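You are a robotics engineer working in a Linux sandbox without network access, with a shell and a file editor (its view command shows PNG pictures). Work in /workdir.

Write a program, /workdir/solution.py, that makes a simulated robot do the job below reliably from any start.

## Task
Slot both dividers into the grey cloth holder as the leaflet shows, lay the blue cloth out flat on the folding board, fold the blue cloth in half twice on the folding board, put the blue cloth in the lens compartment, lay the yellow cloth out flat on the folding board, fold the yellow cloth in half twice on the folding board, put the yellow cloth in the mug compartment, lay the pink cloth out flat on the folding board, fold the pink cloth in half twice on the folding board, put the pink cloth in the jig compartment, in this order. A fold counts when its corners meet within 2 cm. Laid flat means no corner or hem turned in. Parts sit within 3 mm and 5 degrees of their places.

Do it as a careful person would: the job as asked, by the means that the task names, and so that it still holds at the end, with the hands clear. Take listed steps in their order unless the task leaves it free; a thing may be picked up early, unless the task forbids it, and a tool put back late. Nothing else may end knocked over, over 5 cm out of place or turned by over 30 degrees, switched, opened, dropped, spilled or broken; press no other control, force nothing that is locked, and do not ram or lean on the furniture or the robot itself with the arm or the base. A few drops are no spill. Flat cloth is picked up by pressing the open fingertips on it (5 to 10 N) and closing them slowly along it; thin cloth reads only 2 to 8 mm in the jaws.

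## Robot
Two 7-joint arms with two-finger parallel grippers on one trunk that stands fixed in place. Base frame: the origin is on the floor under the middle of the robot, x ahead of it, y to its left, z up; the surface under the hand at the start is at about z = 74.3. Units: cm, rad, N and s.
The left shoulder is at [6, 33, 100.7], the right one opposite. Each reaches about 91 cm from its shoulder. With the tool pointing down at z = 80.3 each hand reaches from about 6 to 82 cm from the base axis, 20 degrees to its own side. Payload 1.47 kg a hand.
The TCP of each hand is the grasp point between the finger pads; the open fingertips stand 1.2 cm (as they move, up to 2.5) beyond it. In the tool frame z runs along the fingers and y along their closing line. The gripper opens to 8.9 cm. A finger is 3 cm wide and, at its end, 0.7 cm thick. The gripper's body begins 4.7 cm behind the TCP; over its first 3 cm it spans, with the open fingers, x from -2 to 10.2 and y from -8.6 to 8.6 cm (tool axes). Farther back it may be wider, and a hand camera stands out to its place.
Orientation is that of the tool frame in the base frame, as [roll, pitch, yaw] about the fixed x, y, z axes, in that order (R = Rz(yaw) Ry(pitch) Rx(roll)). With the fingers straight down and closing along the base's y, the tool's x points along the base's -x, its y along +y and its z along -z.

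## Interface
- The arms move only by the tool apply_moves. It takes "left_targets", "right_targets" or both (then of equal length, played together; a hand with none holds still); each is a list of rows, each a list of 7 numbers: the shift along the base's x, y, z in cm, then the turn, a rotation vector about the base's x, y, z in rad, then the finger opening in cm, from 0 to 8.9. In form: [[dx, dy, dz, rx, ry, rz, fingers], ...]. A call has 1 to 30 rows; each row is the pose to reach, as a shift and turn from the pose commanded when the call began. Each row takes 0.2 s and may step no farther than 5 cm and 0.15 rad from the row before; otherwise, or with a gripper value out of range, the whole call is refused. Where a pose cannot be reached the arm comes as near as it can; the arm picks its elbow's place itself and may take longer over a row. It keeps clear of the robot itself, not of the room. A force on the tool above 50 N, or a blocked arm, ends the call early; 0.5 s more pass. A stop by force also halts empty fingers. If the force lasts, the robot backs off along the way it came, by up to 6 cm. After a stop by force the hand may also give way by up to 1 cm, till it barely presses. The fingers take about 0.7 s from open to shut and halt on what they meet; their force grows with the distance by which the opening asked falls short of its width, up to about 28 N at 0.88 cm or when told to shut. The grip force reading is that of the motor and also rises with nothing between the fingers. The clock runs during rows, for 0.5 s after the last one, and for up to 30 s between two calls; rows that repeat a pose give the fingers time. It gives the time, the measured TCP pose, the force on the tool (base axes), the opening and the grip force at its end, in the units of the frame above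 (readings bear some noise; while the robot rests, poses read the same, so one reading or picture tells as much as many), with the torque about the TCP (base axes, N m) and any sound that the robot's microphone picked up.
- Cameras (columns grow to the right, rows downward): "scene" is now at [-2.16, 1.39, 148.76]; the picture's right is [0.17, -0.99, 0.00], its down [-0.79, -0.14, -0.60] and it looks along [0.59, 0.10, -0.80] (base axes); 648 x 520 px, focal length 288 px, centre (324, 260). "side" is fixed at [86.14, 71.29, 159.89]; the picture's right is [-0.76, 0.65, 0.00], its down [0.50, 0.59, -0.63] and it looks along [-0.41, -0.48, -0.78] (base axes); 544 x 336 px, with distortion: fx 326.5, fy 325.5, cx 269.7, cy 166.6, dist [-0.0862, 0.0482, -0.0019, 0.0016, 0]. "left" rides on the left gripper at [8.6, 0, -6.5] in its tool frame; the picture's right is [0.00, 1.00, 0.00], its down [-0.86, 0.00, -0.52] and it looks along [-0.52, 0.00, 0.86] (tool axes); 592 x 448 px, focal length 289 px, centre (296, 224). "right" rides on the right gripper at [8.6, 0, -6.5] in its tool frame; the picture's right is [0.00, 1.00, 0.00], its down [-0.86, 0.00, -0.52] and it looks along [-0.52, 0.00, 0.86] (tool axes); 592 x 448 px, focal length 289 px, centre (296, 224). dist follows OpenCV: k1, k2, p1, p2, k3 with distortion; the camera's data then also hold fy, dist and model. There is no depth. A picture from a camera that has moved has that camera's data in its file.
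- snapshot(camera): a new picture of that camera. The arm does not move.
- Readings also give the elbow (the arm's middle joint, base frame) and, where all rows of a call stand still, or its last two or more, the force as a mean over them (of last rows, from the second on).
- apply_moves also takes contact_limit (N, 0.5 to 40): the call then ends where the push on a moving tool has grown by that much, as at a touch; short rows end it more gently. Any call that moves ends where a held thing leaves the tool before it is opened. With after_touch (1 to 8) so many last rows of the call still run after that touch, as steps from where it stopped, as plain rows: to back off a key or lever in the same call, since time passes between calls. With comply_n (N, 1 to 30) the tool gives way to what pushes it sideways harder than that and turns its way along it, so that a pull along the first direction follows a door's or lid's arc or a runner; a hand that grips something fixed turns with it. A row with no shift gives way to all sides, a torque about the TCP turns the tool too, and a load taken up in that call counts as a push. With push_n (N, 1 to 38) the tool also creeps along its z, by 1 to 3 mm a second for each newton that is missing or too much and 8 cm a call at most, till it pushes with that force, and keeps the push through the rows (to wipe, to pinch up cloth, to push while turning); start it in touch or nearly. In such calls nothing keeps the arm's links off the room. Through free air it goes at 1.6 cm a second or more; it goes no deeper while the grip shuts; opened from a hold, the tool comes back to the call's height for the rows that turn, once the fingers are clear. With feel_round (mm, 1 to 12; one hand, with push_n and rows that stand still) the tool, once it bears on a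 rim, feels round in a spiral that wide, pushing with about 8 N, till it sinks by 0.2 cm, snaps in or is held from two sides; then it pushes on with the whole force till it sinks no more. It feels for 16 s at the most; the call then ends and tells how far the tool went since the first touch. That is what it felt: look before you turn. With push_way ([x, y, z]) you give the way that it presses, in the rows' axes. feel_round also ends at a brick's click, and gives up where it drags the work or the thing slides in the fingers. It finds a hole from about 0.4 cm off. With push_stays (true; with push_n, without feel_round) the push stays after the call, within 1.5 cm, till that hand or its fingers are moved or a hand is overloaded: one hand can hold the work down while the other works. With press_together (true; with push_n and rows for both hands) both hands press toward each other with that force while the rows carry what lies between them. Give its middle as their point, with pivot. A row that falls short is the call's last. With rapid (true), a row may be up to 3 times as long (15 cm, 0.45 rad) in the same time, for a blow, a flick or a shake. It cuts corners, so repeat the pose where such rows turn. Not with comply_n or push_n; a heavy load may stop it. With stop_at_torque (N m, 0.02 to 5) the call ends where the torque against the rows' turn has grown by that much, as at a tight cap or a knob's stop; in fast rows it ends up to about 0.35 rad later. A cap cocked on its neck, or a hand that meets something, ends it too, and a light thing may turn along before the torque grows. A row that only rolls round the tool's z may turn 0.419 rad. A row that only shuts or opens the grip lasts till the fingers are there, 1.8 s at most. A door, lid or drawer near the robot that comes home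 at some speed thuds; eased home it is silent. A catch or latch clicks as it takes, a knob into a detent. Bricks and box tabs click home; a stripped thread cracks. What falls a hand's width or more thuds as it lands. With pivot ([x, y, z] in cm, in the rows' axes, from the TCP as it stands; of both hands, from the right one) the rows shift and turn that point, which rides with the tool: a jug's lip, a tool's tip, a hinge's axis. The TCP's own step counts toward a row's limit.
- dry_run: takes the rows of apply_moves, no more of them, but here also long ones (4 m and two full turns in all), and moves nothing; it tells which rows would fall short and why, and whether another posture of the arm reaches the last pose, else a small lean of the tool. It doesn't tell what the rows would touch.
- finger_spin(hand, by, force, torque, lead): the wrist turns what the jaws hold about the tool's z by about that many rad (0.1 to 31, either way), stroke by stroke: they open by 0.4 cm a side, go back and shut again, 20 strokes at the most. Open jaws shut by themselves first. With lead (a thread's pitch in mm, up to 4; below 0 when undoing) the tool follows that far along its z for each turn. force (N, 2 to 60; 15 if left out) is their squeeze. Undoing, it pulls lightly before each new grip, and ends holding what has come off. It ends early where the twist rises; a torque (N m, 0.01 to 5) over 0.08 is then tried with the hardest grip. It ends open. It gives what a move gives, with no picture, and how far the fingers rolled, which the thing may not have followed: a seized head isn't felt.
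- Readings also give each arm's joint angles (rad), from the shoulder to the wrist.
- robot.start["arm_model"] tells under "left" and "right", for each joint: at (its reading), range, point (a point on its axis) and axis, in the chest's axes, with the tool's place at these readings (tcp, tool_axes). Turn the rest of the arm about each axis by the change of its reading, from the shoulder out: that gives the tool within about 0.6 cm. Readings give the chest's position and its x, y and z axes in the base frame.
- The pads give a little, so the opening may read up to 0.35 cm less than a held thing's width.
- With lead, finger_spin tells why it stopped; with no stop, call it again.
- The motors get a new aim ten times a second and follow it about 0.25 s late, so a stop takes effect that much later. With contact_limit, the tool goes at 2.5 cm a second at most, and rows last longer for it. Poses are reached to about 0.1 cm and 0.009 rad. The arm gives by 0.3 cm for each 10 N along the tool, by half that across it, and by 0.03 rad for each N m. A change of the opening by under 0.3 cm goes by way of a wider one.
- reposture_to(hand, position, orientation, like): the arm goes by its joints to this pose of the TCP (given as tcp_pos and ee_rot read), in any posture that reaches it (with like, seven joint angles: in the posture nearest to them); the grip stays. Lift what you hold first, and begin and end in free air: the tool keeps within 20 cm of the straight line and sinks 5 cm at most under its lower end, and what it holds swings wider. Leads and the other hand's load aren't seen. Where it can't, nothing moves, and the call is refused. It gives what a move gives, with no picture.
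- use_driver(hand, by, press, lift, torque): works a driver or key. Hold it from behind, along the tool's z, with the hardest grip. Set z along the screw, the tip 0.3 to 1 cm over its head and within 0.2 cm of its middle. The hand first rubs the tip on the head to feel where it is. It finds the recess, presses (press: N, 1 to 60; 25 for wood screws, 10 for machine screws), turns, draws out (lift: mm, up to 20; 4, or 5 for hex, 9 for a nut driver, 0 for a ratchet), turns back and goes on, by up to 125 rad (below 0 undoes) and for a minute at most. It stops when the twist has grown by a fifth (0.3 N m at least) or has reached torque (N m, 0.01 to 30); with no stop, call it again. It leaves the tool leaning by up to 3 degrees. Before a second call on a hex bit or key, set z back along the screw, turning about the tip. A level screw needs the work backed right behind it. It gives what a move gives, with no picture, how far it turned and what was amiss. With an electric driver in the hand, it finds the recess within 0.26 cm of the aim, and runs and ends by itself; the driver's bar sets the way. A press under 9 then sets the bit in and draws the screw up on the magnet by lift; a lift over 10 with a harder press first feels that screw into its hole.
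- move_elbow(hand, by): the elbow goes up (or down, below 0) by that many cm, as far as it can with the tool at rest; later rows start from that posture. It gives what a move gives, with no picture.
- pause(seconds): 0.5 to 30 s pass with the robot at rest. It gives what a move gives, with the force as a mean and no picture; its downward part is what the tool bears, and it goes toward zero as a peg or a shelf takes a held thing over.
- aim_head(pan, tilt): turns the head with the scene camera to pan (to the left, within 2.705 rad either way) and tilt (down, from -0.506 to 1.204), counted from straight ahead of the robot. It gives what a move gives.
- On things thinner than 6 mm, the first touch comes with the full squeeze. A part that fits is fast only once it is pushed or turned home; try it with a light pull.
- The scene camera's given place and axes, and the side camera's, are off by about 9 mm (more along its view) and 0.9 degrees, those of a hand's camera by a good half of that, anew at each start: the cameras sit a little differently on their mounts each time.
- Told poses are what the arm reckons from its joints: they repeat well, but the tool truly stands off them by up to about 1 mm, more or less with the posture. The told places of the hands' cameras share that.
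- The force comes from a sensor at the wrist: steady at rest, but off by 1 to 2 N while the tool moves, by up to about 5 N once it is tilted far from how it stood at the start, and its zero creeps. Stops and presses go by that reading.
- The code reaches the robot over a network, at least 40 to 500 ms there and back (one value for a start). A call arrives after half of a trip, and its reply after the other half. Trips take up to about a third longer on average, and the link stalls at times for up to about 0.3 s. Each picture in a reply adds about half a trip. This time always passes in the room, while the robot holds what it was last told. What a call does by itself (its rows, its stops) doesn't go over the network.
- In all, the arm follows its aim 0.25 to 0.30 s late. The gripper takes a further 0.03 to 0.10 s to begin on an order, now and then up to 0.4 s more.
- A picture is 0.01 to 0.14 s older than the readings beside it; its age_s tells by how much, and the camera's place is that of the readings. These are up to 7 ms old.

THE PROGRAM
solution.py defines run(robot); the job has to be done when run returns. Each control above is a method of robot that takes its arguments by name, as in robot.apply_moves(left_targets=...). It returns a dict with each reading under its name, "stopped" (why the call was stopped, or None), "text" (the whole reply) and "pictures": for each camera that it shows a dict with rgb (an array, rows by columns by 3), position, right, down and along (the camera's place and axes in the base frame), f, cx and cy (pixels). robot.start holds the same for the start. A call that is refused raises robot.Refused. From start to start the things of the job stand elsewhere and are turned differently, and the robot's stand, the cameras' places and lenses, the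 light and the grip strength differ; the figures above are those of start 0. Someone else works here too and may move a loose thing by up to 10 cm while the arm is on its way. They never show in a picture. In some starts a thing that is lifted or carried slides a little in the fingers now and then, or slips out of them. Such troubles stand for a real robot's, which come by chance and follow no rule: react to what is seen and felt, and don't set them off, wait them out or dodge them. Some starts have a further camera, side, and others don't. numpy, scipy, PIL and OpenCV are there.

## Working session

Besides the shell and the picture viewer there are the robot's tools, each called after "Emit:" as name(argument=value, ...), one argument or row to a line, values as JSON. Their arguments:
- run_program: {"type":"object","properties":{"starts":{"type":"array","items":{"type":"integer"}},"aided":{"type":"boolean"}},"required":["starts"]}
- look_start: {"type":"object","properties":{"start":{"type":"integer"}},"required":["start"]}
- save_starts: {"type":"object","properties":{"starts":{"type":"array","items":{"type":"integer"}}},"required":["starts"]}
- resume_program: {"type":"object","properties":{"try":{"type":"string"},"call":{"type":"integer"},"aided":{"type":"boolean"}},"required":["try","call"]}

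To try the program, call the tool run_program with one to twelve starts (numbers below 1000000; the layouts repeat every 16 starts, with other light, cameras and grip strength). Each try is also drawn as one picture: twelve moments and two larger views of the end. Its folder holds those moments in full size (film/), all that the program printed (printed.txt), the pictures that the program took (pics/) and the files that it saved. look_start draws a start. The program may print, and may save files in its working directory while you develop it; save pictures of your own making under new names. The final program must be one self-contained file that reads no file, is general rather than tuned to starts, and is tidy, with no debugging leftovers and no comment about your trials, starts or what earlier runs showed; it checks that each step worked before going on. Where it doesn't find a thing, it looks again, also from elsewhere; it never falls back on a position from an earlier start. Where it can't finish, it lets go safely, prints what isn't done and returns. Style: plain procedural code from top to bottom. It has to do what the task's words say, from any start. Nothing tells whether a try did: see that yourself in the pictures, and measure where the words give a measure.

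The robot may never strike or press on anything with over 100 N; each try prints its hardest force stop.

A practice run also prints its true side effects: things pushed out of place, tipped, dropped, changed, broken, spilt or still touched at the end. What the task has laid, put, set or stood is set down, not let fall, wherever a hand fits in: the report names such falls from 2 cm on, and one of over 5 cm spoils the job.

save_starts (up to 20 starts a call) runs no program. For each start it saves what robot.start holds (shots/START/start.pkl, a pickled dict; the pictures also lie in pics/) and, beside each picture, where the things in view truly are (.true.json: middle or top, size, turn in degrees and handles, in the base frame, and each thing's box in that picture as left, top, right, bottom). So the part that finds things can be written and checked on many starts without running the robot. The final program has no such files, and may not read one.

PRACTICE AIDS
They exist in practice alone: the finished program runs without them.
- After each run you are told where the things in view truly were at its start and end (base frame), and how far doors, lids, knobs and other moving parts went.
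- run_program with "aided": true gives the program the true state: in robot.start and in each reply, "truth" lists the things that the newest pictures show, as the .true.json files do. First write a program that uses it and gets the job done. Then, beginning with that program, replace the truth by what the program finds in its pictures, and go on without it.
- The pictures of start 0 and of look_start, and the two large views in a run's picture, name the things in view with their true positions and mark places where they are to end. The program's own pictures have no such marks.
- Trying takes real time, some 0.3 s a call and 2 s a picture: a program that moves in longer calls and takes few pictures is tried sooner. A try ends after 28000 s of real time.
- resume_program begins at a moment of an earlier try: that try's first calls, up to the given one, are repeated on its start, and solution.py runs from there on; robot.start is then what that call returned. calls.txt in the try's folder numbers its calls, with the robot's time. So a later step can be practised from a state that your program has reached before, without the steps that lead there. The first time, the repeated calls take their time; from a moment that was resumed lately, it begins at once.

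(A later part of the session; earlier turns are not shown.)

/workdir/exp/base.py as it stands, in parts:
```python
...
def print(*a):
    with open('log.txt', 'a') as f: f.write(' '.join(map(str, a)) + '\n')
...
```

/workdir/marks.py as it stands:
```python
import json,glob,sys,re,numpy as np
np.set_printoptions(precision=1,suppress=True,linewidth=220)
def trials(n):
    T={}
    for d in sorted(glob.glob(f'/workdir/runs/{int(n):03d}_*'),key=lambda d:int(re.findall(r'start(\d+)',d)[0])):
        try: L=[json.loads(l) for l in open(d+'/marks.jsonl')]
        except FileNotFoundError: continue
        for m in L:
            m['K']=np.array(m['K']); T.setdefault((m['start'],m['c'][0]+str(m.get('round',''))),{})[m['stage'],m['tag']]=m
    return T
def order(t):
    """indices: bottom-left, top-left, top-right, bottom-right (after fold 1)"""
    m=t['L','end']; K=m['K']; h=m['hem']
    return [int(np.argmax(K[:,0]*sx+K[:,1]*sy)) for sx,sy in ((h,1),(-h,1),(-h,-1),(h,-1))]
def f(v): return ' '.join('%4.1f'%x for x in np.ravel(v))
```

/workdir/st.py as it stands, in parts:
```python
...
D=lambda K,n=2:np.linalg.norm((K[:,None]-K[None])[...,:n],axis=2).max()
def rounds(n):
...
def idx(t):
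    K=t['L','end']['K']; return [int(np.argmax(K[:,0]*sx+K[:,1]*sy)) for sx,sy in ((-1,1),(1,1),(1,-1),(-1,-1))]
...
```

```bash
cd /workdir && cat > d47.py <<'E'
from st import *
R=[]
for n in sys.argv[1].split(','):
  for name,L,t in rounds(n):
    if ('F1','match') not in t: continue
    m=t['F1','match']; K=m['K'][idx(t)]
    for k,(lo,top,sg) in enumerate(((K[0],K[1],1),(K[3],K[2],-1))):
        S=np.array(m['V']['stacks'][k]); e=D(S) if len(S) else 9
        R.append((e,np.linalg.norm((lo-top)[:2]),(top-lo)[0],(top-lo)[1]*sg,name[3],m['V']['neat']==('left','right')[k],int(name[4])))
lone=sorted(r[1:5] for r in R if r[0]<.35)
print(len(R),len(lone),' '.join('%.1f(%.1f,%.1f)%s'%r for r in lone))
print('others bad',' '.join('%.1f/%.1f'%r[:2] for r in R if r[0]>=.35 and r[1]-r[0]>.4))
for neat in (True,False):
  for c in 'byp':
    A=np.array([r[2:4] for r in R if r[5]==neat and r[4]==c]); print(neat,c,len(A),np.median(A,0).round(2),A.std(0).round(2))
  for first in (1,0):
    A=np.array([r[2:4] for r in R if r[5]==neat and (r[6]==0)==first]); print(neat,'first' if first else 'redo',len(A),np.median(A,0).round(2),A.std(0).round(2))
E
python3 d47.py 56; python3 d47.py 54,55 | head -2; python3 d30.py 56 F1,F2,Send | tail -32 | cut -c1-170
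```

```text
94 33 0.2(-0.2,-0.1)b 0.2(0.2,0.1)p 0.2(0.1,-0.2)b 0.3(0.0,-0.3)p 0.3(0.0,-0.3)y 0.3(0.1,0.3)y 0.3(0.3,-0.1)y 0.3(0.3,0.1)p 0.3(0.3,0.1)b 0.4(0.2,-0.3)p 0.4(0.3,0.2)b 0.4(0.0,-0.4)b 0.4(0.4,-0.1)y 0.4(0.3,-0.3)y 0.4(0.3,-0.3)p 0.4(0.2,0.4)b 0.4(0.4,0.2)b 0.5(0.5,0.0)y 0.5(-0.1,-0.5)b 0.6(0.0,-0.6)b 0.6(0.0,0.6)y 0.6(0.6,-0.2)y 0.7(0.7,0.0)b 0.7(0.7,-0.1)p 0.7(0.7,-0.1)b 0.8(0.8,0.0)p 0.9(0.9,0.0)b 0.9(0.3,-0.9)p 1.1(1.1,0.0)p 1.9(-1.1,-1.5)y 2.0(1.7,1.0)y 2.6(-1.9,-1.8)y 3.0(-1.6,-2.5)y
others bad 0.9/1.4 1.3/2.7
True b 19 [ 0.3 -1.1] [0.5 0.4]
True y 18 [ 0.3 -1.1] [0.9 0.6]
True p 10 [ 0.3 -0.8] [1.  0.5]
True first 26 [ 0.3 -0.9] [0.5 0.4]
True redo 21 [ 0.3 -1.1] [1.1 0.7]
False b 19 [0.1 0. ] [0.5 0.4]
False y 18 [ 0.  -0.1] [1.1 0.6]
False p 10 [ 0.8 -0.1] [0.4 0.6]
False first 26 [ 0.3 -0.1] [0.6 0.6]
False redo 21 [0.1 0. ] [1.1 0.5]
146 54 0.0(0.0,0.0)p 0.1(-0.1,0.0)p 0.1(0.1,-0.1)p 0.2(0.0,-0.2)b 0.2(-0.1,0.2)b 0.2(-0.2,-0.1)y 0.2(0.1,-0.2)b 0.3(0.2,-0.2)y 0.3(0.0,-0.3)y 0.3(0.3,-0.1)y 0.4(-0.2,-0.3)b 0.4(-0.3,-0.2)b 0.4(0.2,0.3)b 0.4(0.0,0.4)p 0.4(0.4,0.1)b 0.4(0.1,-0.4)p 0.4(0.3,0.3)y 0.4(-0.2,-0.4)b 0.4(0.2,-0.4)b 0.4(0.2,-0.4)b 0.4(0.4,-0.2)b 0.5(0.3,-0.4)y 0.5(0.5,0.2)y 0.5(0.2,-0.5)p 0.5(0.2,-0.5)y 0.6(-0.5,-0.3)b 0.6(0.6,-0.1)y 0.6(-0.1,0.6)p 0.6(0.6,-0.2)p 0.6(0.6,-0.2)p 0.7(0.5,0.5)y 0.7(0.7,-0.2)y 0.8(0.6,0.5)b 0.8(0.8,-0.1)p 0.8(0.2,-0.8)b 0.8(0.8,-0.2)b 0.9(0.8,0.3)y 0.9(-0.7,-0.5)y 0.9(0.4,-0.8)b 0.9(0.9,-0.2)y 0.9(0.9,0.2)b 0.9(-0.5,-0.8)y 1.0(0.4,-0.9)p 1.0(0.7,0.7)b 1.1(1.1,0.1)p 1.3(0.6,1.1)b 1.3(0.7,-1.1)y 1.3(1.3,0.2)y 1.4(-0.1,-1.4)y 1.4(1.4,-0.2)p 1.5(-0.8,-1.3)b 1.7(-1.2,-1.2)p 2.0(1.7,1.1)b 2.9(-1.2,-2.6)y
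others bad 0.6/1.7 0.6/1.1
246b0 -1 F1 -0.4  0.8|-0.4  0.0  F2 -0.3  0.8|-0.2  0.1|-1.0  0.8  Send  0.1 -0.6|-0.6 -0.7|-1.3 -0.2  D 1.3 1.5 m 0 0
246y1 +1 F1 -0.5 -0.4| 0.2 -1.1  F2 -0.5 -0.3| 0.4 -1.4|-0.4  0.0  Send -0.1 -0.4| 0.5 -1.8| 0.0 -0.7  D 1.6 1.9 m 0 0
246p0 +1 F1 -1.0  0.8|-1.0  0.2  F2 -0.4  0.6|-0.3  0.4|-0.5  0.1  Send -0.2  0.4|-0.3  0.3|-0.5  0.4  D 0.7 0.6 m 0 0
247b0 +1 F1 -0.5 -0.1|-1.1  0.2  F2  0.2 -0.3| 0.4 -0.5| 0.1 -0.4  Send  0.3  0.0| 0.2  0.0| 0.0  0.2  D 0.6 0.4 m 0 0
247y0 -1 F1 -1.8 -1.9|-0.3  0.3  F2 -1.9 -2.0| 0.6  0.1|-0.8  0.0  D 3.3  m 0 
247y1 +1 F1  1.0  1.7|-0.8  0.0  F2  1.0  2.0| 1.5  1.4| 1.5  1.5  Send  1.4  2.4| 2.0  2.0| 1.6  2.7  D 2.2 3.1 m 0 0
249b0 -1 F1  0.2  0.4|-1.4  0.8  F2  0.4  0.4| 0.5 -0.9| 0.0 -1.7  D 2.1  m 0 
249b1 +1 F1 -0.2  0.1|-1.1  1.1  F2 -0.1  0.3| 0.9 -0.5| 0.7 -1.6  D 2.1  m 0 
249b2 -1 F1 -0.1  0.7|-1.1  0.5  F2  0.4  0.3|-0.5  0.2|-0.8 -0.3  Send  0.8  0.3|-0.4  0.4|-0.9  0.2  D 1.3 1.7 m 0 0
251b0 +1 F1 -0.4  0.3|-0.7  0.8  F2 -0.4  0.2| 1.0  0.4|-0.2  0.0  Send -1.5  0.1| 0.4  1.1|-1.1  0.6  D 1.4 2.1 m 0 0
251y0 +1 F1 -0.4  0.4|-0.1  0.4  F2 -0.4  0.5|-0.2  0.1|-1.5  0.7  Send -0.2  0.3|-0.2  0.4|-1.4  1.1  D 1.7 1.8 m 0 0
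251p1 +1 F1  0.0  1.1|-0.7  1.2  F2 -0.2  1.5|-0.1  0.8|-1.1 -0.2  D 1.9  m 0 
253b0 -1 F1  0.8 -0.7|-1.3  0.2  F2  0.9 -0.8|-0.1 -0.7|-0.5 -1.2  Send  1.6  1.1| 0.2  1.8| 0.1  2.7  D 1.5 2.7 m 0 0
253b1 -1 F1 -0.6  0.0| 0.0 -1.1  F2 -0.8  0.2| 1.2 -1.4| 0.0  0.0  D 2.6  m 0 
253b2 +1 F1  0.2  0.3|-1.7  0.4  F2  0.4  0.3|-0.4 -0.7| 0.0 -1.0  Send  0.9  0.1| 0.0 -0.9|-0.1 -0.9  D 1.4 1.4 m 0 0
254b2 -1 F1 -0.1 -0.2|-1.8  0.3  F2  0.0 -0.1|-0.2  0.1| 0.9 -0.5  Send  1.2  0.1| 1.0 -0.1| 2.2 -0.2  D 1.3 2.2 m 0 0
254b3 -1 F1 -0.0 -0.8|-0.7 -0.9  F2  0.2 -0.8| 0.6 -1.5|-0.2  0.2  D 1.9  m 0 
255b0 +1 F1  0.6 -0.8|-1.1  0.3  F2  0.7 -0.9| 0.5 -0.2| 0.3  0.0  Send  0.6 -0.6| 0.2  0.7| 0.0  0.8  D 1.1 1.5 m 0 0
255y0 +1 F1  0.6  0.0|-1.4  0.7  F2  0.7 -0.1| 0.3 -0.7| 0.2 -0.7  Send  0.4  2.9| 0.2  2.9| 0.0  3.3  D 0.8 3.3 m 0 0
255y1 -1 F1  0.3  0.1|-2.5 -1.6  F2 -0.2  0.6|-3.6 -0.7|-1.1  0.5  Send -0.1  0.1|-3.7  0.0|-1.4  1.0  D 3.7 3.7 m 0 0
255p0 +1 F1 -1.5  0.8|-0.9  0.2  F2 -1.1  0.8| 0.4  0.4| 0.1  0.4  Send -0.6  0.6| 0.3  0.7|-0.3  1.5  D 1.6 1.5 m 0 0
      F1 26 -0.0  0.2|-1.0  0.2   sd  0.5  0.6| 0.5  0.5
       R 26  0.2  0.3|-0.5  0.1   sd  0.7  0.5| 0.6  0.6
     F2h 26 -0.0  0.1|-1.9 -0.3|-3.0 -0.6   sd  0.5  0.5| 1.2  0.8| 1.3  1.0
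     F2o 26  0.0  0.1|-0.1 -0.2|-0.4 -0.2   sd  0.5  0.5| 0.7  0.7| 0.7  0.6
      F2 26  0.1  0.1| 0.1 -0.2|-0.2 -0.1   sd  0.5  0.5| 0.5  0.7| 0.6  0.6
      Sr 25  0.2  0.4| 0.1  0.4|-0.3  0.6   sd  0.5  0.5| 0.5  0.7| 0.6  0.7
      Sp 25  0.3  0.5| 0.2  0.6|-0.2  0.8   sd  0.7  0.5| 0.5  0.8| 0.7  0.7
   Sheld 25  0.3  0.2| 0.3  0.1|-0.1  0.1   sd  0.7  0.4| 0.6  0.5| 0.7  0.4
 Spinned 25  0.3  0.1| 0.3 -0.0|-0.1 -0.2   sd  0.7  0.4| 0.5  0.5| 0.6  0.5
    Sout 25  0.2  0.3| 0.1  0.3|-0.3  0.5   sd  0.7  0.6| 0.4  1.0| 0.5  0.9
    Send 25  0.3  0.4| 0.1  0.4|-0.3  0.8   sd  0.7  0.8| 0.4  1.1| 0.7  1.1
```

```bash
cd /workdir && wc -l src/*.py && cat src/00_head.py && cat src/99_run.py && cat mk.sh
```

```text
  116 src/00_head.py
  130 src/10_motion.py
   93 src/20_camera.py
  222 src/30_survey.py
  323 src/40_dividers.py
  172 src/45_outline.py
  533 src/50_cloth.py
  301 src/60_fold.py
   41 src/99_run.py
 1931 total
"""Slot two dividers into the cloth holder, then lay out, fold and stow three cloths.

A hand pose is the vector (x, y, z, yaw, lean x, lean y, opening): the place of the shut
fingertips, the direction in which the hand camera stands out, the angle by which the
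fingers point away from straight down, and the finger opening. Units are cm, rad and N.
"""
import contextlib
import itertools

import cv2
import numpy as np
from scipy.ndimage import gaussian_filter1d, maximum_filter1d
from scipy.optimize import least_squares
from scipy.spatial.transform import Rotation

# The robot.
HANDS = ("left", "right")
SIDE = {"left": 1, "right": -1}
OTHER = {"left": "right", "right": "left"}
TIP = 2.45              # shut fingertips beyond the TCP
WIDE = 8.9              # full finger opening
FINGER = 3.0            # width of a finger
FINGER_LINK = 5.5       # the fingers swing on links this long, and so draw back as they open
HAND_LENGTH = 27.15     # fingertips to wrist, along the tool
WRIST_OFFSET = 7.6      # tool axis to wrist
ARM_LENGTH = 64.9       # shoulder to wrist, stretched
HANDS_APART = 13.0      # least distance between the shut hands
PLATFORM = 16.1         # front edge of the plate that the arms stand on
DOWN = [0, 0, -1]
UP = np.array([0, 0, 1])
CAMERA_AT = np.array([8.6, 0.0, -6.5 - TIP])    # from the fingertips, in tool axes

# The things.
WORK_LEVEL = 74.3       # rough height of the work surface, till it has been touched
BOARD = 32.0
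BOARD_THICK = 0.3
CLOTH = 26.0
GRID = 13.23            # spacing of the white lines on the folding board
HOLDER = 34.2
HOLDER_FLOOR = 0.1      # above the top of the board
DIVIDER_LENGTH = 33.8
DIVIDER_THICK = 0.4
DIVIDER_HEIGHT = 4.5
PATIENCE = 6000         # seconds after which no cloth is begun anew
BITE = 4.7              # from a cloth's edge to the inner finger, for a pinch
INSET = 1.6             # from the other edge to the middle of the fingers
HANG = 23.0             # of a cloth, below the fingers that hold its hem
SCOOP_ROLL = 0.62       # of the hand that grips a cloth at the table's edge
SCOOP_DEPTH = 3.15      # from the cloth's edge to those fingertips
CREEP = 0.9             # of the inner layers towards the open end, as a strip is folded
DIP = 0.11              # tilt at which a divider's first end goes into its slot
SLOTS = {"green": np.pi / 2, "orange": 0.0}     # in the leaflet's order, as yaw in the holder
NOTCH = {"green": 1, "orange": -1}              # up or down
SEARCH_PLACES = [(0, 0, 0), (0, 32, 0), (20, 32, 0), (0, 55, 0), (0, -37, 0), (20, 0, 0)]       # round the board
LABELS = {"blue": (-8.6, 8.6, 0), "yellow": (-8.6, -8.6, 0), "pink": (8.6, 8.6, 0)}
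HUES = {"blue": (214, 22), "yellow": (46, 15), "pink": (350, 22), "green": (137, 28), "orange": (21, 10)}
TINTS = {"blue": (-1, 0, 1), "yellow": (0.4, 0.6, -1.2), "pink": (1, -1.5, 0.5)}      # weights of red, green, blue


class Unfinished(Exception):
    """A step of the job could not be completed."""


# ---------------------------------------------------------------- geometry

def unit(v):
    return np.asarray(v, float) / max(np.linalg.norm(v), 1e-9)


def heading(angle):
    return np.array([np.cos(angle), np.sin(angle)])


def bearing(v):
    return np.arctan2(v[1], v[0])


def wrapped(angle, near=0.0, period=2 * np.pi):
    return near + (angle - near + period / 2) % period - period / 2


def from_frame(frame, points):
    """Base coordinates of points given in a level frame (x, y, z, yaw)."""
    return Rotation.from_euler("z", frame[3]).apply(np.array(points, float)) + frame[:3]


def into_frame(frame, points):
    return Rotation.from_euler("z", -frame[3]).apply(np.array(points, float) - frame[:3])


def pose(xy, z, yaw, lean=(0.0, 0.0), opening=0.0):
    return np.array([xy[0], xy[1], z, yaw, lean[0], lean[1], opening], float)


def changed(q, xy=None, z=None, yaw=None, lean=None, opening=None, by=None):
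    q = np.array(q, float)
    for where, value in ((slice(0, 2), xy), (2, z), (3, yaw), (slice(4, 6), lean), (6, opening)):
        if value is not None:
            q[where] = value
    if by is not None:
        q[:len(by)] += by
    return q


def tool_axes(q):
    turn = Rotation.from_rotvec([q[5], -q[4], 0]) * Rotation.from_euler("z", q[3])
    return turn.as_matrix() * [1, -1, -1]


def pose_of(tip, axes, near_yaw, opening):
    down = axes[:, 2]
    lean = unit(down[:2]) * np.arctan2(np.hypot(*down[:2]), -down[2])
    out = Rotation.from_rotvec([-lean[1], lean[0], 0]).apply(axes[:, 0].copy())
    return pose(tip, tip[2], wrapped(bearing(out), near_yaw), lean, opening)


# ---------------------------------------------------------------- the job

def put_away(job, colour):
    """Lay a cloth out, fold it twice and stow it. After a step that did not come out well, begin it anew."""
    for attempt in range(8):
        DBG["round"] = attempt; variants(job, colour, attempt); stage("L", colour)  #D
        outline = lay_out(job, colour, attempt > 0)
        stage("F1", colour)  #D
        side = fold_once(job, colour, outline, attempt)
        stage("F2", colour)  #D
        outline = None if side is None else fold_again(job, colour, side, attempt)
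        stage("S", colour)  #D
        if outline is not None and stow(job, colour, outline, side, attempt):
            return
    raise Unfinished("its folds would not come out well")


def let_all_go(job):
    """Set down whatever a hand still holds, open the fingers and take the hands up."""
    for hand in HANDS:
        if job["opening"][hand] == 0 and job["reply"][hand + "_opening"] > 0.02:
            touch_down(job, hand, WORK_LEVEL + 1.5, step=0.5)
        set_fingers(job, [hand], min(job["reply"][hand + "_opening"] + 2, WIDE), 3)
        rise(job, [hand], WORK_LEVEL + 20, step=2)


def run(robot):
    job = connect(robot)
    steps = [(f"slot the {colour} divider", slot_divider, colour) for colour in SLOTS]
    steps += [(f"lay out, fold and stow the {colour} cloth", put_away, colour) for colour in LABELS]
    try:
        survey(job)
        while steps:
            _, step, colour = steps[0]
            step(job, colour)
            steps.pop(0)
        park(job)
    except (Unfinished, robot.Refused) as trouble:
        log("@FAIL", trouble)  #D
        let_all_go(job)
        print(f"Stopped, as {trouble}. Not done: " + "; ".join(text for text, _, _ in steps))
#!/bin/bash
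cd /workdir; cat src/*.py exp/dbg.py "$@" > solution.py; python3 -m py_compile solution.py; python3 undefined.py solution.py; date
```

```bash
cd /workdir && cat src/60_fold.py
```

```text
# ---------------------------------------------------------------- folding and stowing

def corner_in_view(job, hand, colour, guess, outward):
    """The tip of the corner that points that way near a place, or else the middle of the board."""
    view = look(job, hand)
    points = level_grid(guess - 7, guess + 7, job["board"][2] + 0.4, 10)
    covered = cv2.medianBlur(resample(view, cloth_share(view, colour), points)[0], 3) > 0.5
    found = points[covered, :2]
    return found[(found @ heading(outward)).argmax()] if len(found) else job["board"][:2]


def lower_hem(job, colour, leeway):
    """The middle and yaw of the hem ahead of the hands, and the hand at its flatter end. None if it is curled or askew."""
    forward = job["board"][3]
    ends = {h: corner_in_view(job, h, colour, board_point(job, 7, SIDE[h] * CLOTH / 2), forward + SIDE[h] * np.pi / 4)
            for h in HANDS}
    V.update(seen_left=rnd(ends["left"] - job["board"][:2]), seen_right=rnd(ends["right"] - job["board"][:2])); mark(job, colour, "servo" if job["pose"]["left"][2] > 79 else "servo2")  #D
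    hem = ends["left"] - ends["right"]
    slack, askew = max(CLOTH - 0.5 - np.linalg.norm(hem), 0), wrapped(bearing(hem) - np.pi / 2 - forward)
    if slack > 1.4 + leeway or abs(askew) > 0.11 + 0.03 * leeway:
        return None
    neat = "left" if askew < 0 else "right"
    middle = (ends["left"] + ends["right"]) / 2 - min(slack / 2, 13 * abs(askew)) * outer_side(neat, forward)
    return middle, forward + 1.35 * askew + 0.01 - 0.015 * SIDE[neat], neat


def corners_at(job, colour, outline, direction):
    """The layers' corners, from a close look at the folded cloth's corner that points this way."""
    corner = max(quadrangle(outline), key=lambda point: point @ heading(direction))
    place = np.append(corner, job["board"][2] + 0.7)
    tag, DBG["tag"] = DBG["tag"], "c %s %s %.3f %.3f %.3f" % (DBG["stage"], colour, *corner, direction)  #D
    found = layer_corners(look_at(job, nearer_hand(job, middle_of(outline)), place, 19), colour, place, direction)
    DBG["tag"] = tag; V["gap"] = rnd(gap_between(found)); V["tips"] = rnd([p - job["board"][:2] for p in found]); mark(job, colour, "gap")  #D
    return found


def allowed_gap(attempt):
    """How far apart the corners of a fold may be seen to lie. The first attempts are held to more than is asked."""
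    return min(1.85 + 0.05 * attempt, 2)


def match_corners(job, colour, middle, yaw, neat):
    """Stroke the strip's top corners out to where they belong on the lower ones. True if they then meet."""
    outward = {h: outer_side(h, yaw) for h in HANDS}
    for strokes_left in (2, 1, 0):
        stacks = {h: layer_corners(look(job, h), colour, np.append(middle + (CLOTH / 2 - 1) * outward[h], job["board"][2] + 0.4),
                                   yaw + SIDE[h] * np.pi / 4) for h in HANDS}
        V["stacks"] = [rnd([p - job["board"][:2] for p in stacks[h]]) for h in HANDS]; V["neat"] = neat; mark(job, colour, "match")  #D
        if not all(stacks.values()):
            return False
        short = {h: max((stacks[h] - stacks[h][0]) @ outward[h]) - CREEP * (h == neat) for h in HANDS}
        hand = max(HANDS, key=short.get)
        if short[hand] < 0.55 or not strokes_left:
            break
        start = stacks[hand][0] - 0.9 * outward[hand] - INSET * heading(yaw)
        stroke(job, hand, start - 19 * outward[hand], start, start + (short[hand] + 0.3) * outward[hand])
    return all(gap_between(found) < 1.9 and np.ptp(np.dot(found, heading(yaw))) < 1.4 for found in stacks.values())


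def fold_once(job, colour, outline, attempt):
    """Lift the flat cloth by its far corners, lay its lower half down and bring those corners back on to its end.

    Gives the side of the strip's neater end, 1 for left and -1 for right, or None if the fold did not come out well."""
    forward = job["board"][3]
    grips, apart = hem_grips(job, edge_towards(quadrangle(outline), forward)[:2])
    apart += 0.3 * (CLOTH - 2 * BITE - apart)
    if not take_hem(job, colour, outline, grips):
        return None
    draw_out(job, apart, [(4, HANG + 4), (15, HANG + 4), (15, HANG - 1), (7, HANG - 5.5), (-8, 7), (-5, 10.5), (-2, 10), (1, 6)])
    hem = lower_hem(job, colour, min(attempt / 2, 1))
    if hem is None or not holds_cloth(job, HANDS):
        spread(job, apart, 0)
        swivel(job, find_cloth(job, colour, job["board"][:2]), np.pi / (1 + attempt % 2))      # curling corners are better held
        return None
    steer_hem(job, *hem[:2], apart, [(0, INSET + 1.5, 2.8, 1.5), (0, INSET + 0.3, 1.7, 0.7)])
    middle, yaw, neat = lower_hem(job, colour, 1) or hem
    lay_hem(job, middle - (INSET - 0.4) * heading(yaw) - 0.1 * outer_side(neat, yaw), yaw, apart, 0.35, [OTHER[neat], neat])
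    met = match_corners(job, colour, middle, yaw, neat)
    mark(job, colour, "end")  #D
    if met:
        return SIDE[neat]
    stage("U", colour)  #D
    peel(job, colour, forward)
    return None


def unfold(job, colour, hems, side):
    """Open a cloth on the board that was folded twice, from this side, and has its four hems in a direction."""
    stage("U", colour)  #D
    forward, outline = job["board"][3], find_cloth(job, colour, job["board"][:2])
    if np.abs(on_board(job, middle_of(outline))).max() < BOARD / 2:
        a, b = edge_towards(quadrangle(outline), hems)[:2]
        shove(job, middle_of(outline), bearing(b - a), job["board"][:2], wrapped(forward + np.pi / 2 - bearing(b - a)))
        if area_of(outline) < 0.36 * CLOTH ** 2:
            peel(job, colour, forward - side * np.pi / 2, 2, 0.5 + 0.15 * side)
        peel(job, colour, forward)


def rolled(hold, xy, z, roll, opening=0.0):
    """The pose with the lower fingertip at a place and the fingers pointing forward by the roll.

    A hold tells which way is forward, to which side the camera stands out and how far the wrist leans to the left."""
    forward, side, pitch = hold
    turn = Rotation.from_euler("xyz", [-pitch, -roll, forward]).as_matrix()
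    middle = np.append(xy, z) + turn @ [np.sign(roll) * opening / 2, 0, -drawn_back(opening)]
    return pose_of(middle, turn @ tool_axes(pose(xy, z, side * np.pi / 2)), forward + side * np.pi / 2, opening)


def scoop(job, hand, point, hold, depth, thickness):
    """Grip the cloth flat where it hangs over the table's edge: one finger lifts it from below, the other shuts on it.

    True if what the fingers then hold is within a range of thickness."""
    corner = FINGER / 2 * np.sin(hold[2])
    under = min(job["front"] - on_board(job, point)[0] - 0.3 - corner * np.sin(SCOOP_ROLL), 0.75 * depth)
    room, tight = np.clip(point[0] - PLATFORM - 3, 0, 1), max(PLATFORM + 2.9 - point[0], 0)
    way_in = [(7, 6), (tight - 0.4, 3), (tight - 0.9, 1.2)]
    way_under = [(tight - 0.45, -0.3), (tight + 0.55 - room, -2.1 - 0.3 * room), (under - 0.05, -2.2 - 0.7 * room)]
    way_up = [(under, 0.6), (depth - 0.4, 0.9)]

    def take(course, opening=7.9, **options):
        way = [rolled(hold, point + x * heading(hold[0]), job["table"] + corner + z,
                      SCOOP_ROLL - 0.11 * (1 - room) * (z < 0), opening) for x, z in course]
        return move(job, {hand: way}, **options)

    park(job, [OTHER[hand]])
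    if take(way_in[:2]):
        under_cloth = take(way_in[2:] + way_under, step=0.5, contact_limit=8) or job["pose"][hand][2] < job["table"] + 1
        for _ in range(3 * (under_cloth and take(way_up, step=0.5, contact_limit=8))):
            take([(depth, 1.0)], 0, step=0.4, hold=3)
            mark(job, DBG["colour"], "pinched")  #D
            if job["reply"][hand + "_opening"] < thickness[0]:
                break
            if job["reply"][hand + "_opening"] < thickness[1]:
                return True
            take([(depth - 0.2, 1.4)], 2.4, step=0.3, hold=2)       # a hem that stands on edge props the fingers apart
        take(way_up[1:] * int(under_cloth) + way_in[:0:-1], step=0.5)
    take(way_in[:1])
    return False


def grip_at_edge(job, hand, colour, outline, side, aside, share, hold, layers):
    """Turn one side of the cloth to the robot, slide it out over the table's edge and grip it at a share of its length.

    Gives the cloth's corners, with the two that droop reckoned from the far ones, and the depth of the grip, or None."""
    order = [0, 1, 2, 3] if side < 0 else [1, 0, 3, 2]
    a, b, c, d = edge_towards(quadrangle(outline), job["board"][3] + side * np.pi / 2)[order]
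    lengths = np.linalg.norm([a - d, b - c], axis=1)
    lengthwise, misses = layers == 2, 0
    inside = 12.0 if lengthwise else 7.2
    for _ in range(10):
        depth = SCOOP_DEPTH + 0.1 * layers * (misses > 0)
        thickness = (0.1125 - 0.008 * misses) * layers - 0.075, 0.31 + 0.06 * layers + 0.15 * misses
        overhang = min(2.2 + 0.1 * layers + 0.2 * (misses > 0), board_point(job, job["front"], aside)[0] - PLATFORM - 2.9)
        goal = board_point(job, job["front"] - overhang + inside, aside)
        outward = bearing(a + b - c - d) if lengthwise else bearing(c - d) + side * np.pi / 2
        turn = wrapped(job["board"][3] + np.pi - outward)
        point = (a + b) / 2 + ((b - a) @ heading(outward) / 2 - inside) * heading(outward)
        log("@edge", rnd(turn), rnd(goal - point), rnd(on_board(job, [a, b, c, d]), 1))  #D
        if abs(turn) > 0.04 * layers or np.any(np.abs(on_board(job, goal) - on_board(job, point)) > (0.27, 1.8)):
            shove(job, point, outward + (not lengthwise) * np.pi / 2, goal, turn)
        elif V.update(fig=rnd(on_board(job, [a, b, c, d])), misses=misses) or mark(job, colour, "ready"): pass  #D
        elif scoop(job, hand, a + share * (b - a), hold, depth, thickness):
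            return a, b, c, d, depth
        else:
            misses += 1
        outline = find_cloth(job, colour, goal + (lengths[0] / 2 - inside) * heading(job["board"][3]), 42, 0.2 * layers)
        mark(job, colour, "shoved")  #D
        a, b, c, d = edge_towards(quadrangle(outline), job["board"][3] + np.pi)[order]
        seen = np.linalg.norm([a - d, b - c], axis=1)
        if np.abs(seen - lengths).max() > 3.5:
            break
        whole = np.minimum(lengths, seen + (0.9 if lengthwise else 0.4))
        a, b = d + whole[0] * unit(a - d), c + whole[1] * unit(b - c)
    return None


def carry(job, hand, way, step, hold=0):
    """Move the hand with the cloth in it. If that is lost on the way, the hand opens and goes up."""
    move(job, {hand: way}, step=step, hold=hold)
    if holds_cloth(job, [hand]):
        return True
    let_cloth_go(job, [hand])
    return False


def slip_out(job, hand, goal, hold, z, roll, travel):
    """Raise the upper finger and draw the lower one out from under the edge."""
    back = -np.sign(roll) * heading(hold[0])
    mark(job, DBG["colour"], "held")  #D
    move(job, {hand: rolled(hold, goal, z, roll, 2.4)}, step=0.3, hold=2)
    move(job, {hand: [rolled(hold, goal + travel * back, z + 0.3, roll * 0.7, 2.4),
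                      rolled(hold, goal + (travel + 0.4) * back, z + 5, roll * 0.5, 2.4)]}, step=0.8)
    mark(job, DBG["colour"], "out")  #D


def pin_and_open(job, hand, goal, hold, floor):
    """Hold the cloth down with the upper finger and take the lower one away, so that it drags no layer along."""
    move(job, {hand: rolled(hold, goal, floor + 0.9, 0.26)}, step=0.5)
    touch_down(job, hand, floor - 0.3)
    mark(job, DBG["colour"], "held")  #D
    z, ahead = job["pose"][hand][2], heading(hold[0])
    way = [rolled(hold, goal + (0.2 - w) * ahead, z - 0.3 * w / (w + 0.7), 0.3 / (w + 0.7), w) for w in (0.5, 0.5, 0.5, 1.2, 1.9, 2.6)]
    move(job, {hand: way}, step=0.2, hold=2)
    mark(job, DBG["colour"], "pinned")  #D
    move(job, {hand: [changed(way[-1], by=(0, 0, 1)), changed(way[-1], by=(*-0.8 * ahead, 5))]}, step=0.8)
    mark(job, DBG["colour"], "out")  #D


def pat(job, hand, point, outward):
    """Press the edge of a cloth down with the shut fingers, coming from inside so that it can't turn in."""
    yaw = job["pose"][hand][3]
    course = [(4.5, 7), (4.5, 3.4), (2.2, 2.4), (1.5, 1.5)]
    move(job, {hand: [holding_pose(job, hand, point - x * heading(outward), job["board"][2] + z, yaw, (0, 0))
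                      for x, z in course]}, step=1.5)
    touch_down(job, hand, job["board"][2], step=0.4)
    mark(job, DBG["colour"], "pat")  #D
    clear_cloth(job, [hand])


def midline(job):
    """Where the robot's middle lies across the board."""
    return on_board(job, np.mean(list(job["shoulder"].values()), axis=0))[1]


def fold_again(job, colour, side, attempt):
    """Take the strip's end of this side at the table's edge and lay it on the other end. The outline then, or None."""
    forward, ahead = job["board"][3], heading(job["board"][3])
    outline = find_cloth(job, colour, job["board"][:2], 38, 0.4)
    aside = np.clip(midline(job) + 8, -8, 8)
    hold = forward, -1, np.clip((midline(job) - aside - 2) / 60, 0, 0.6)
    share, low, roll = 0.55, 1.8 + FINGER / 2 * np.sin(hold[2]), -0.4
    grip = fills(outline, (CLOTH, CLOTH / 2), 3.6) and grip_at_edge(job, "left", colour, outline, side, aside, share, hold, 2)
    if not grip:
        return None
    a, b, c, d, depth = grip
    point = a + share * (b - a)
    start, spare = point + depth * ahead, np.linalg.norm(c - b) - CLOTH
    goal = c + (point - b) - (depth + 0.2 + spare / 2 + 1.8 * (point - b) @ ahead) * ahead
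    arc = [rolled(hold, start + (goal - start) * (t / 2 + (1 - np.cos(np.pi * t)) / 4),
                  job["board"][2] + low - 0.9 * (1 - t) + 8.3 * np.sin(np.pi * t), SCOOP_ROLL + t * (roll - SCOOP_ROLL))
           for t in np.linspace(0, 1, 13)[1:]]
    if not carry(job, "left", arc[:6], 1.6):
        return None
    stack = forward + side * np.pi / 4
    lowest = corner_in_view(job, "left", colour, c, stack)
    V["lowest"] = rnd(lowest - job["board"][:2]); mark(job, colour, "apex")  #D
    slid = np.clip((lowest - c) @ ahead, -1.2, 0.5) * ahead
    if not carry(job, "left", [changed(q, by=slid) for q in arc[6:]], 1.6):
        return None
    slip_out(job, "left", goal + slid, hold, job["board"][2] + low, roll, depth + 0.5)
    pat(job, "left", c + slid + 1.7 * unit(d - c), forward)
    outline = find_cloth(job, colour, (c + d) / 2 - CLOTH / 4 * ahead, 30, 0.8)
    V["fig"] = rnd(on_board(job, quadrangle(outline))); mark(job, colour, "end")  #D
    if fills(outline, (CLOTH / 2 + 0.5, CLOTH / 2 + 0.5), 2.8):
        found = corners_at(job, colour, outline, stack)
        V["gap"] = rnd(gap_between(found + [c + slid])); mark(job, colour, "gap")  #D
        if found and gap_between(found + [c + slid]) < allowed_gap(attempt):
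            return outline
    unfold(job, colour, forward + side * np.pi / 2, side)
    return None


def stow(job, colour, outline, side, attempt):
    """Take the folded cloth by its hems, tip it up, and tip it down again in its compartment. True if it lies there."""
    forward, centre = job["board"][3], from_frame(job["holder"], LABELS[colour])[:2]
    floor = job["board"][2] + HOLDER_FLOOR
    aside = min(max(midline(job) - 3, -8), midline(job) + 8) if midline(job) < 12 else midline(job) - 7
    hold, share, low, roll = (forward, 1, 0), 0.78, 1.25, 0.42
    grip = grip_at_edge(job, "right", colour, outline, side, aside, share, hold, 4)
    if grip is None:
        unfold(job, colour, forward + np.pi, side)
        return False
    a, b, _, _, depth = grip
    point, hang, angles = a + share * (b - a), CLOTH / 2 - 0.3 - depth, np.linspace(0, np.pi / 2, 6)
    up = [rolled(hold, point + (depth + 0.9 * hang * (1 - np.cos(t))) * heading(forward),
                 floor + 1 + hang * np.sin(t), SCOOP_ROLL - 0.15 * t) for t in angles[1:]]
    cramped = np.linalg.norm(centre - job["shoulder"]["right"][:2]) < 50 or centre[0] < PLATFORM + 30
    hold = wrapped(job["holder"][3], forward, np.pi / 2) - cramped * np.pi / 2, 1, 0
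    ahead, spine = heading(hold[0]), heading(hold[0] - side * np.pi / 2)
    goal = centre + (depth - 5.3) * ahead - 3.4 * spine
    down = [rolled(hold, goal + 0.9 * hang * (1 - np.cos(t)) * ahead, floor + low + (hang + 1 - low) * np.sin(t),
                   roll - 0.15 * t) for t in angles[::-1]]
    down = [within_reach(job, "right", q) for q in [changed(down[0], by=(*-3 * ahead, z)) for z in (9, 2.5)] + down]
    if not (carry(job, "right", up + [changed(up[-1], by=(0, 0, 9))], 1.6) and carry(job, "right", down[:1], 2.5, 2)
            and not mark(job, colour, "up")  #D
            and carry(job, "right", down[1:], 1.2)):
        return False
    pin_and_open(job, "right", goal, hold, floor)
    pat(job, "right", centre - 6.2 * ahead - 5.0 * spine, hold[0] + np.pi)
    outline = find_cloth(job, colour, centre, 30, 0.8)
    V["fig"] = rnd(on_board(job, quadrangle(outline))); mark(job, colour, "end")  #D
    if np.linalg.norm(middle_of(outline) - centre) < 2.5 and 0.2 < area_of(outline) / CLOTH ** 2 < 0.33:
        gap = gap_between(corners_at(job, colour, outline, bearing(-ahead - spine)))
        if gap < allowed_gap(attempt) and (gap > 0.25 or attempt > 3):       # a lone corner may hide any others
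            return True
    stage("U", colour); mark(job, colour, "unfold")  #D
    lift_out(job, point_on_side(outline, bearing(-spine), 0.5) + 2.8 * spine, bearing(-spine))
    unfold(job, colour, bearing(-ahead), side)
    return False
```

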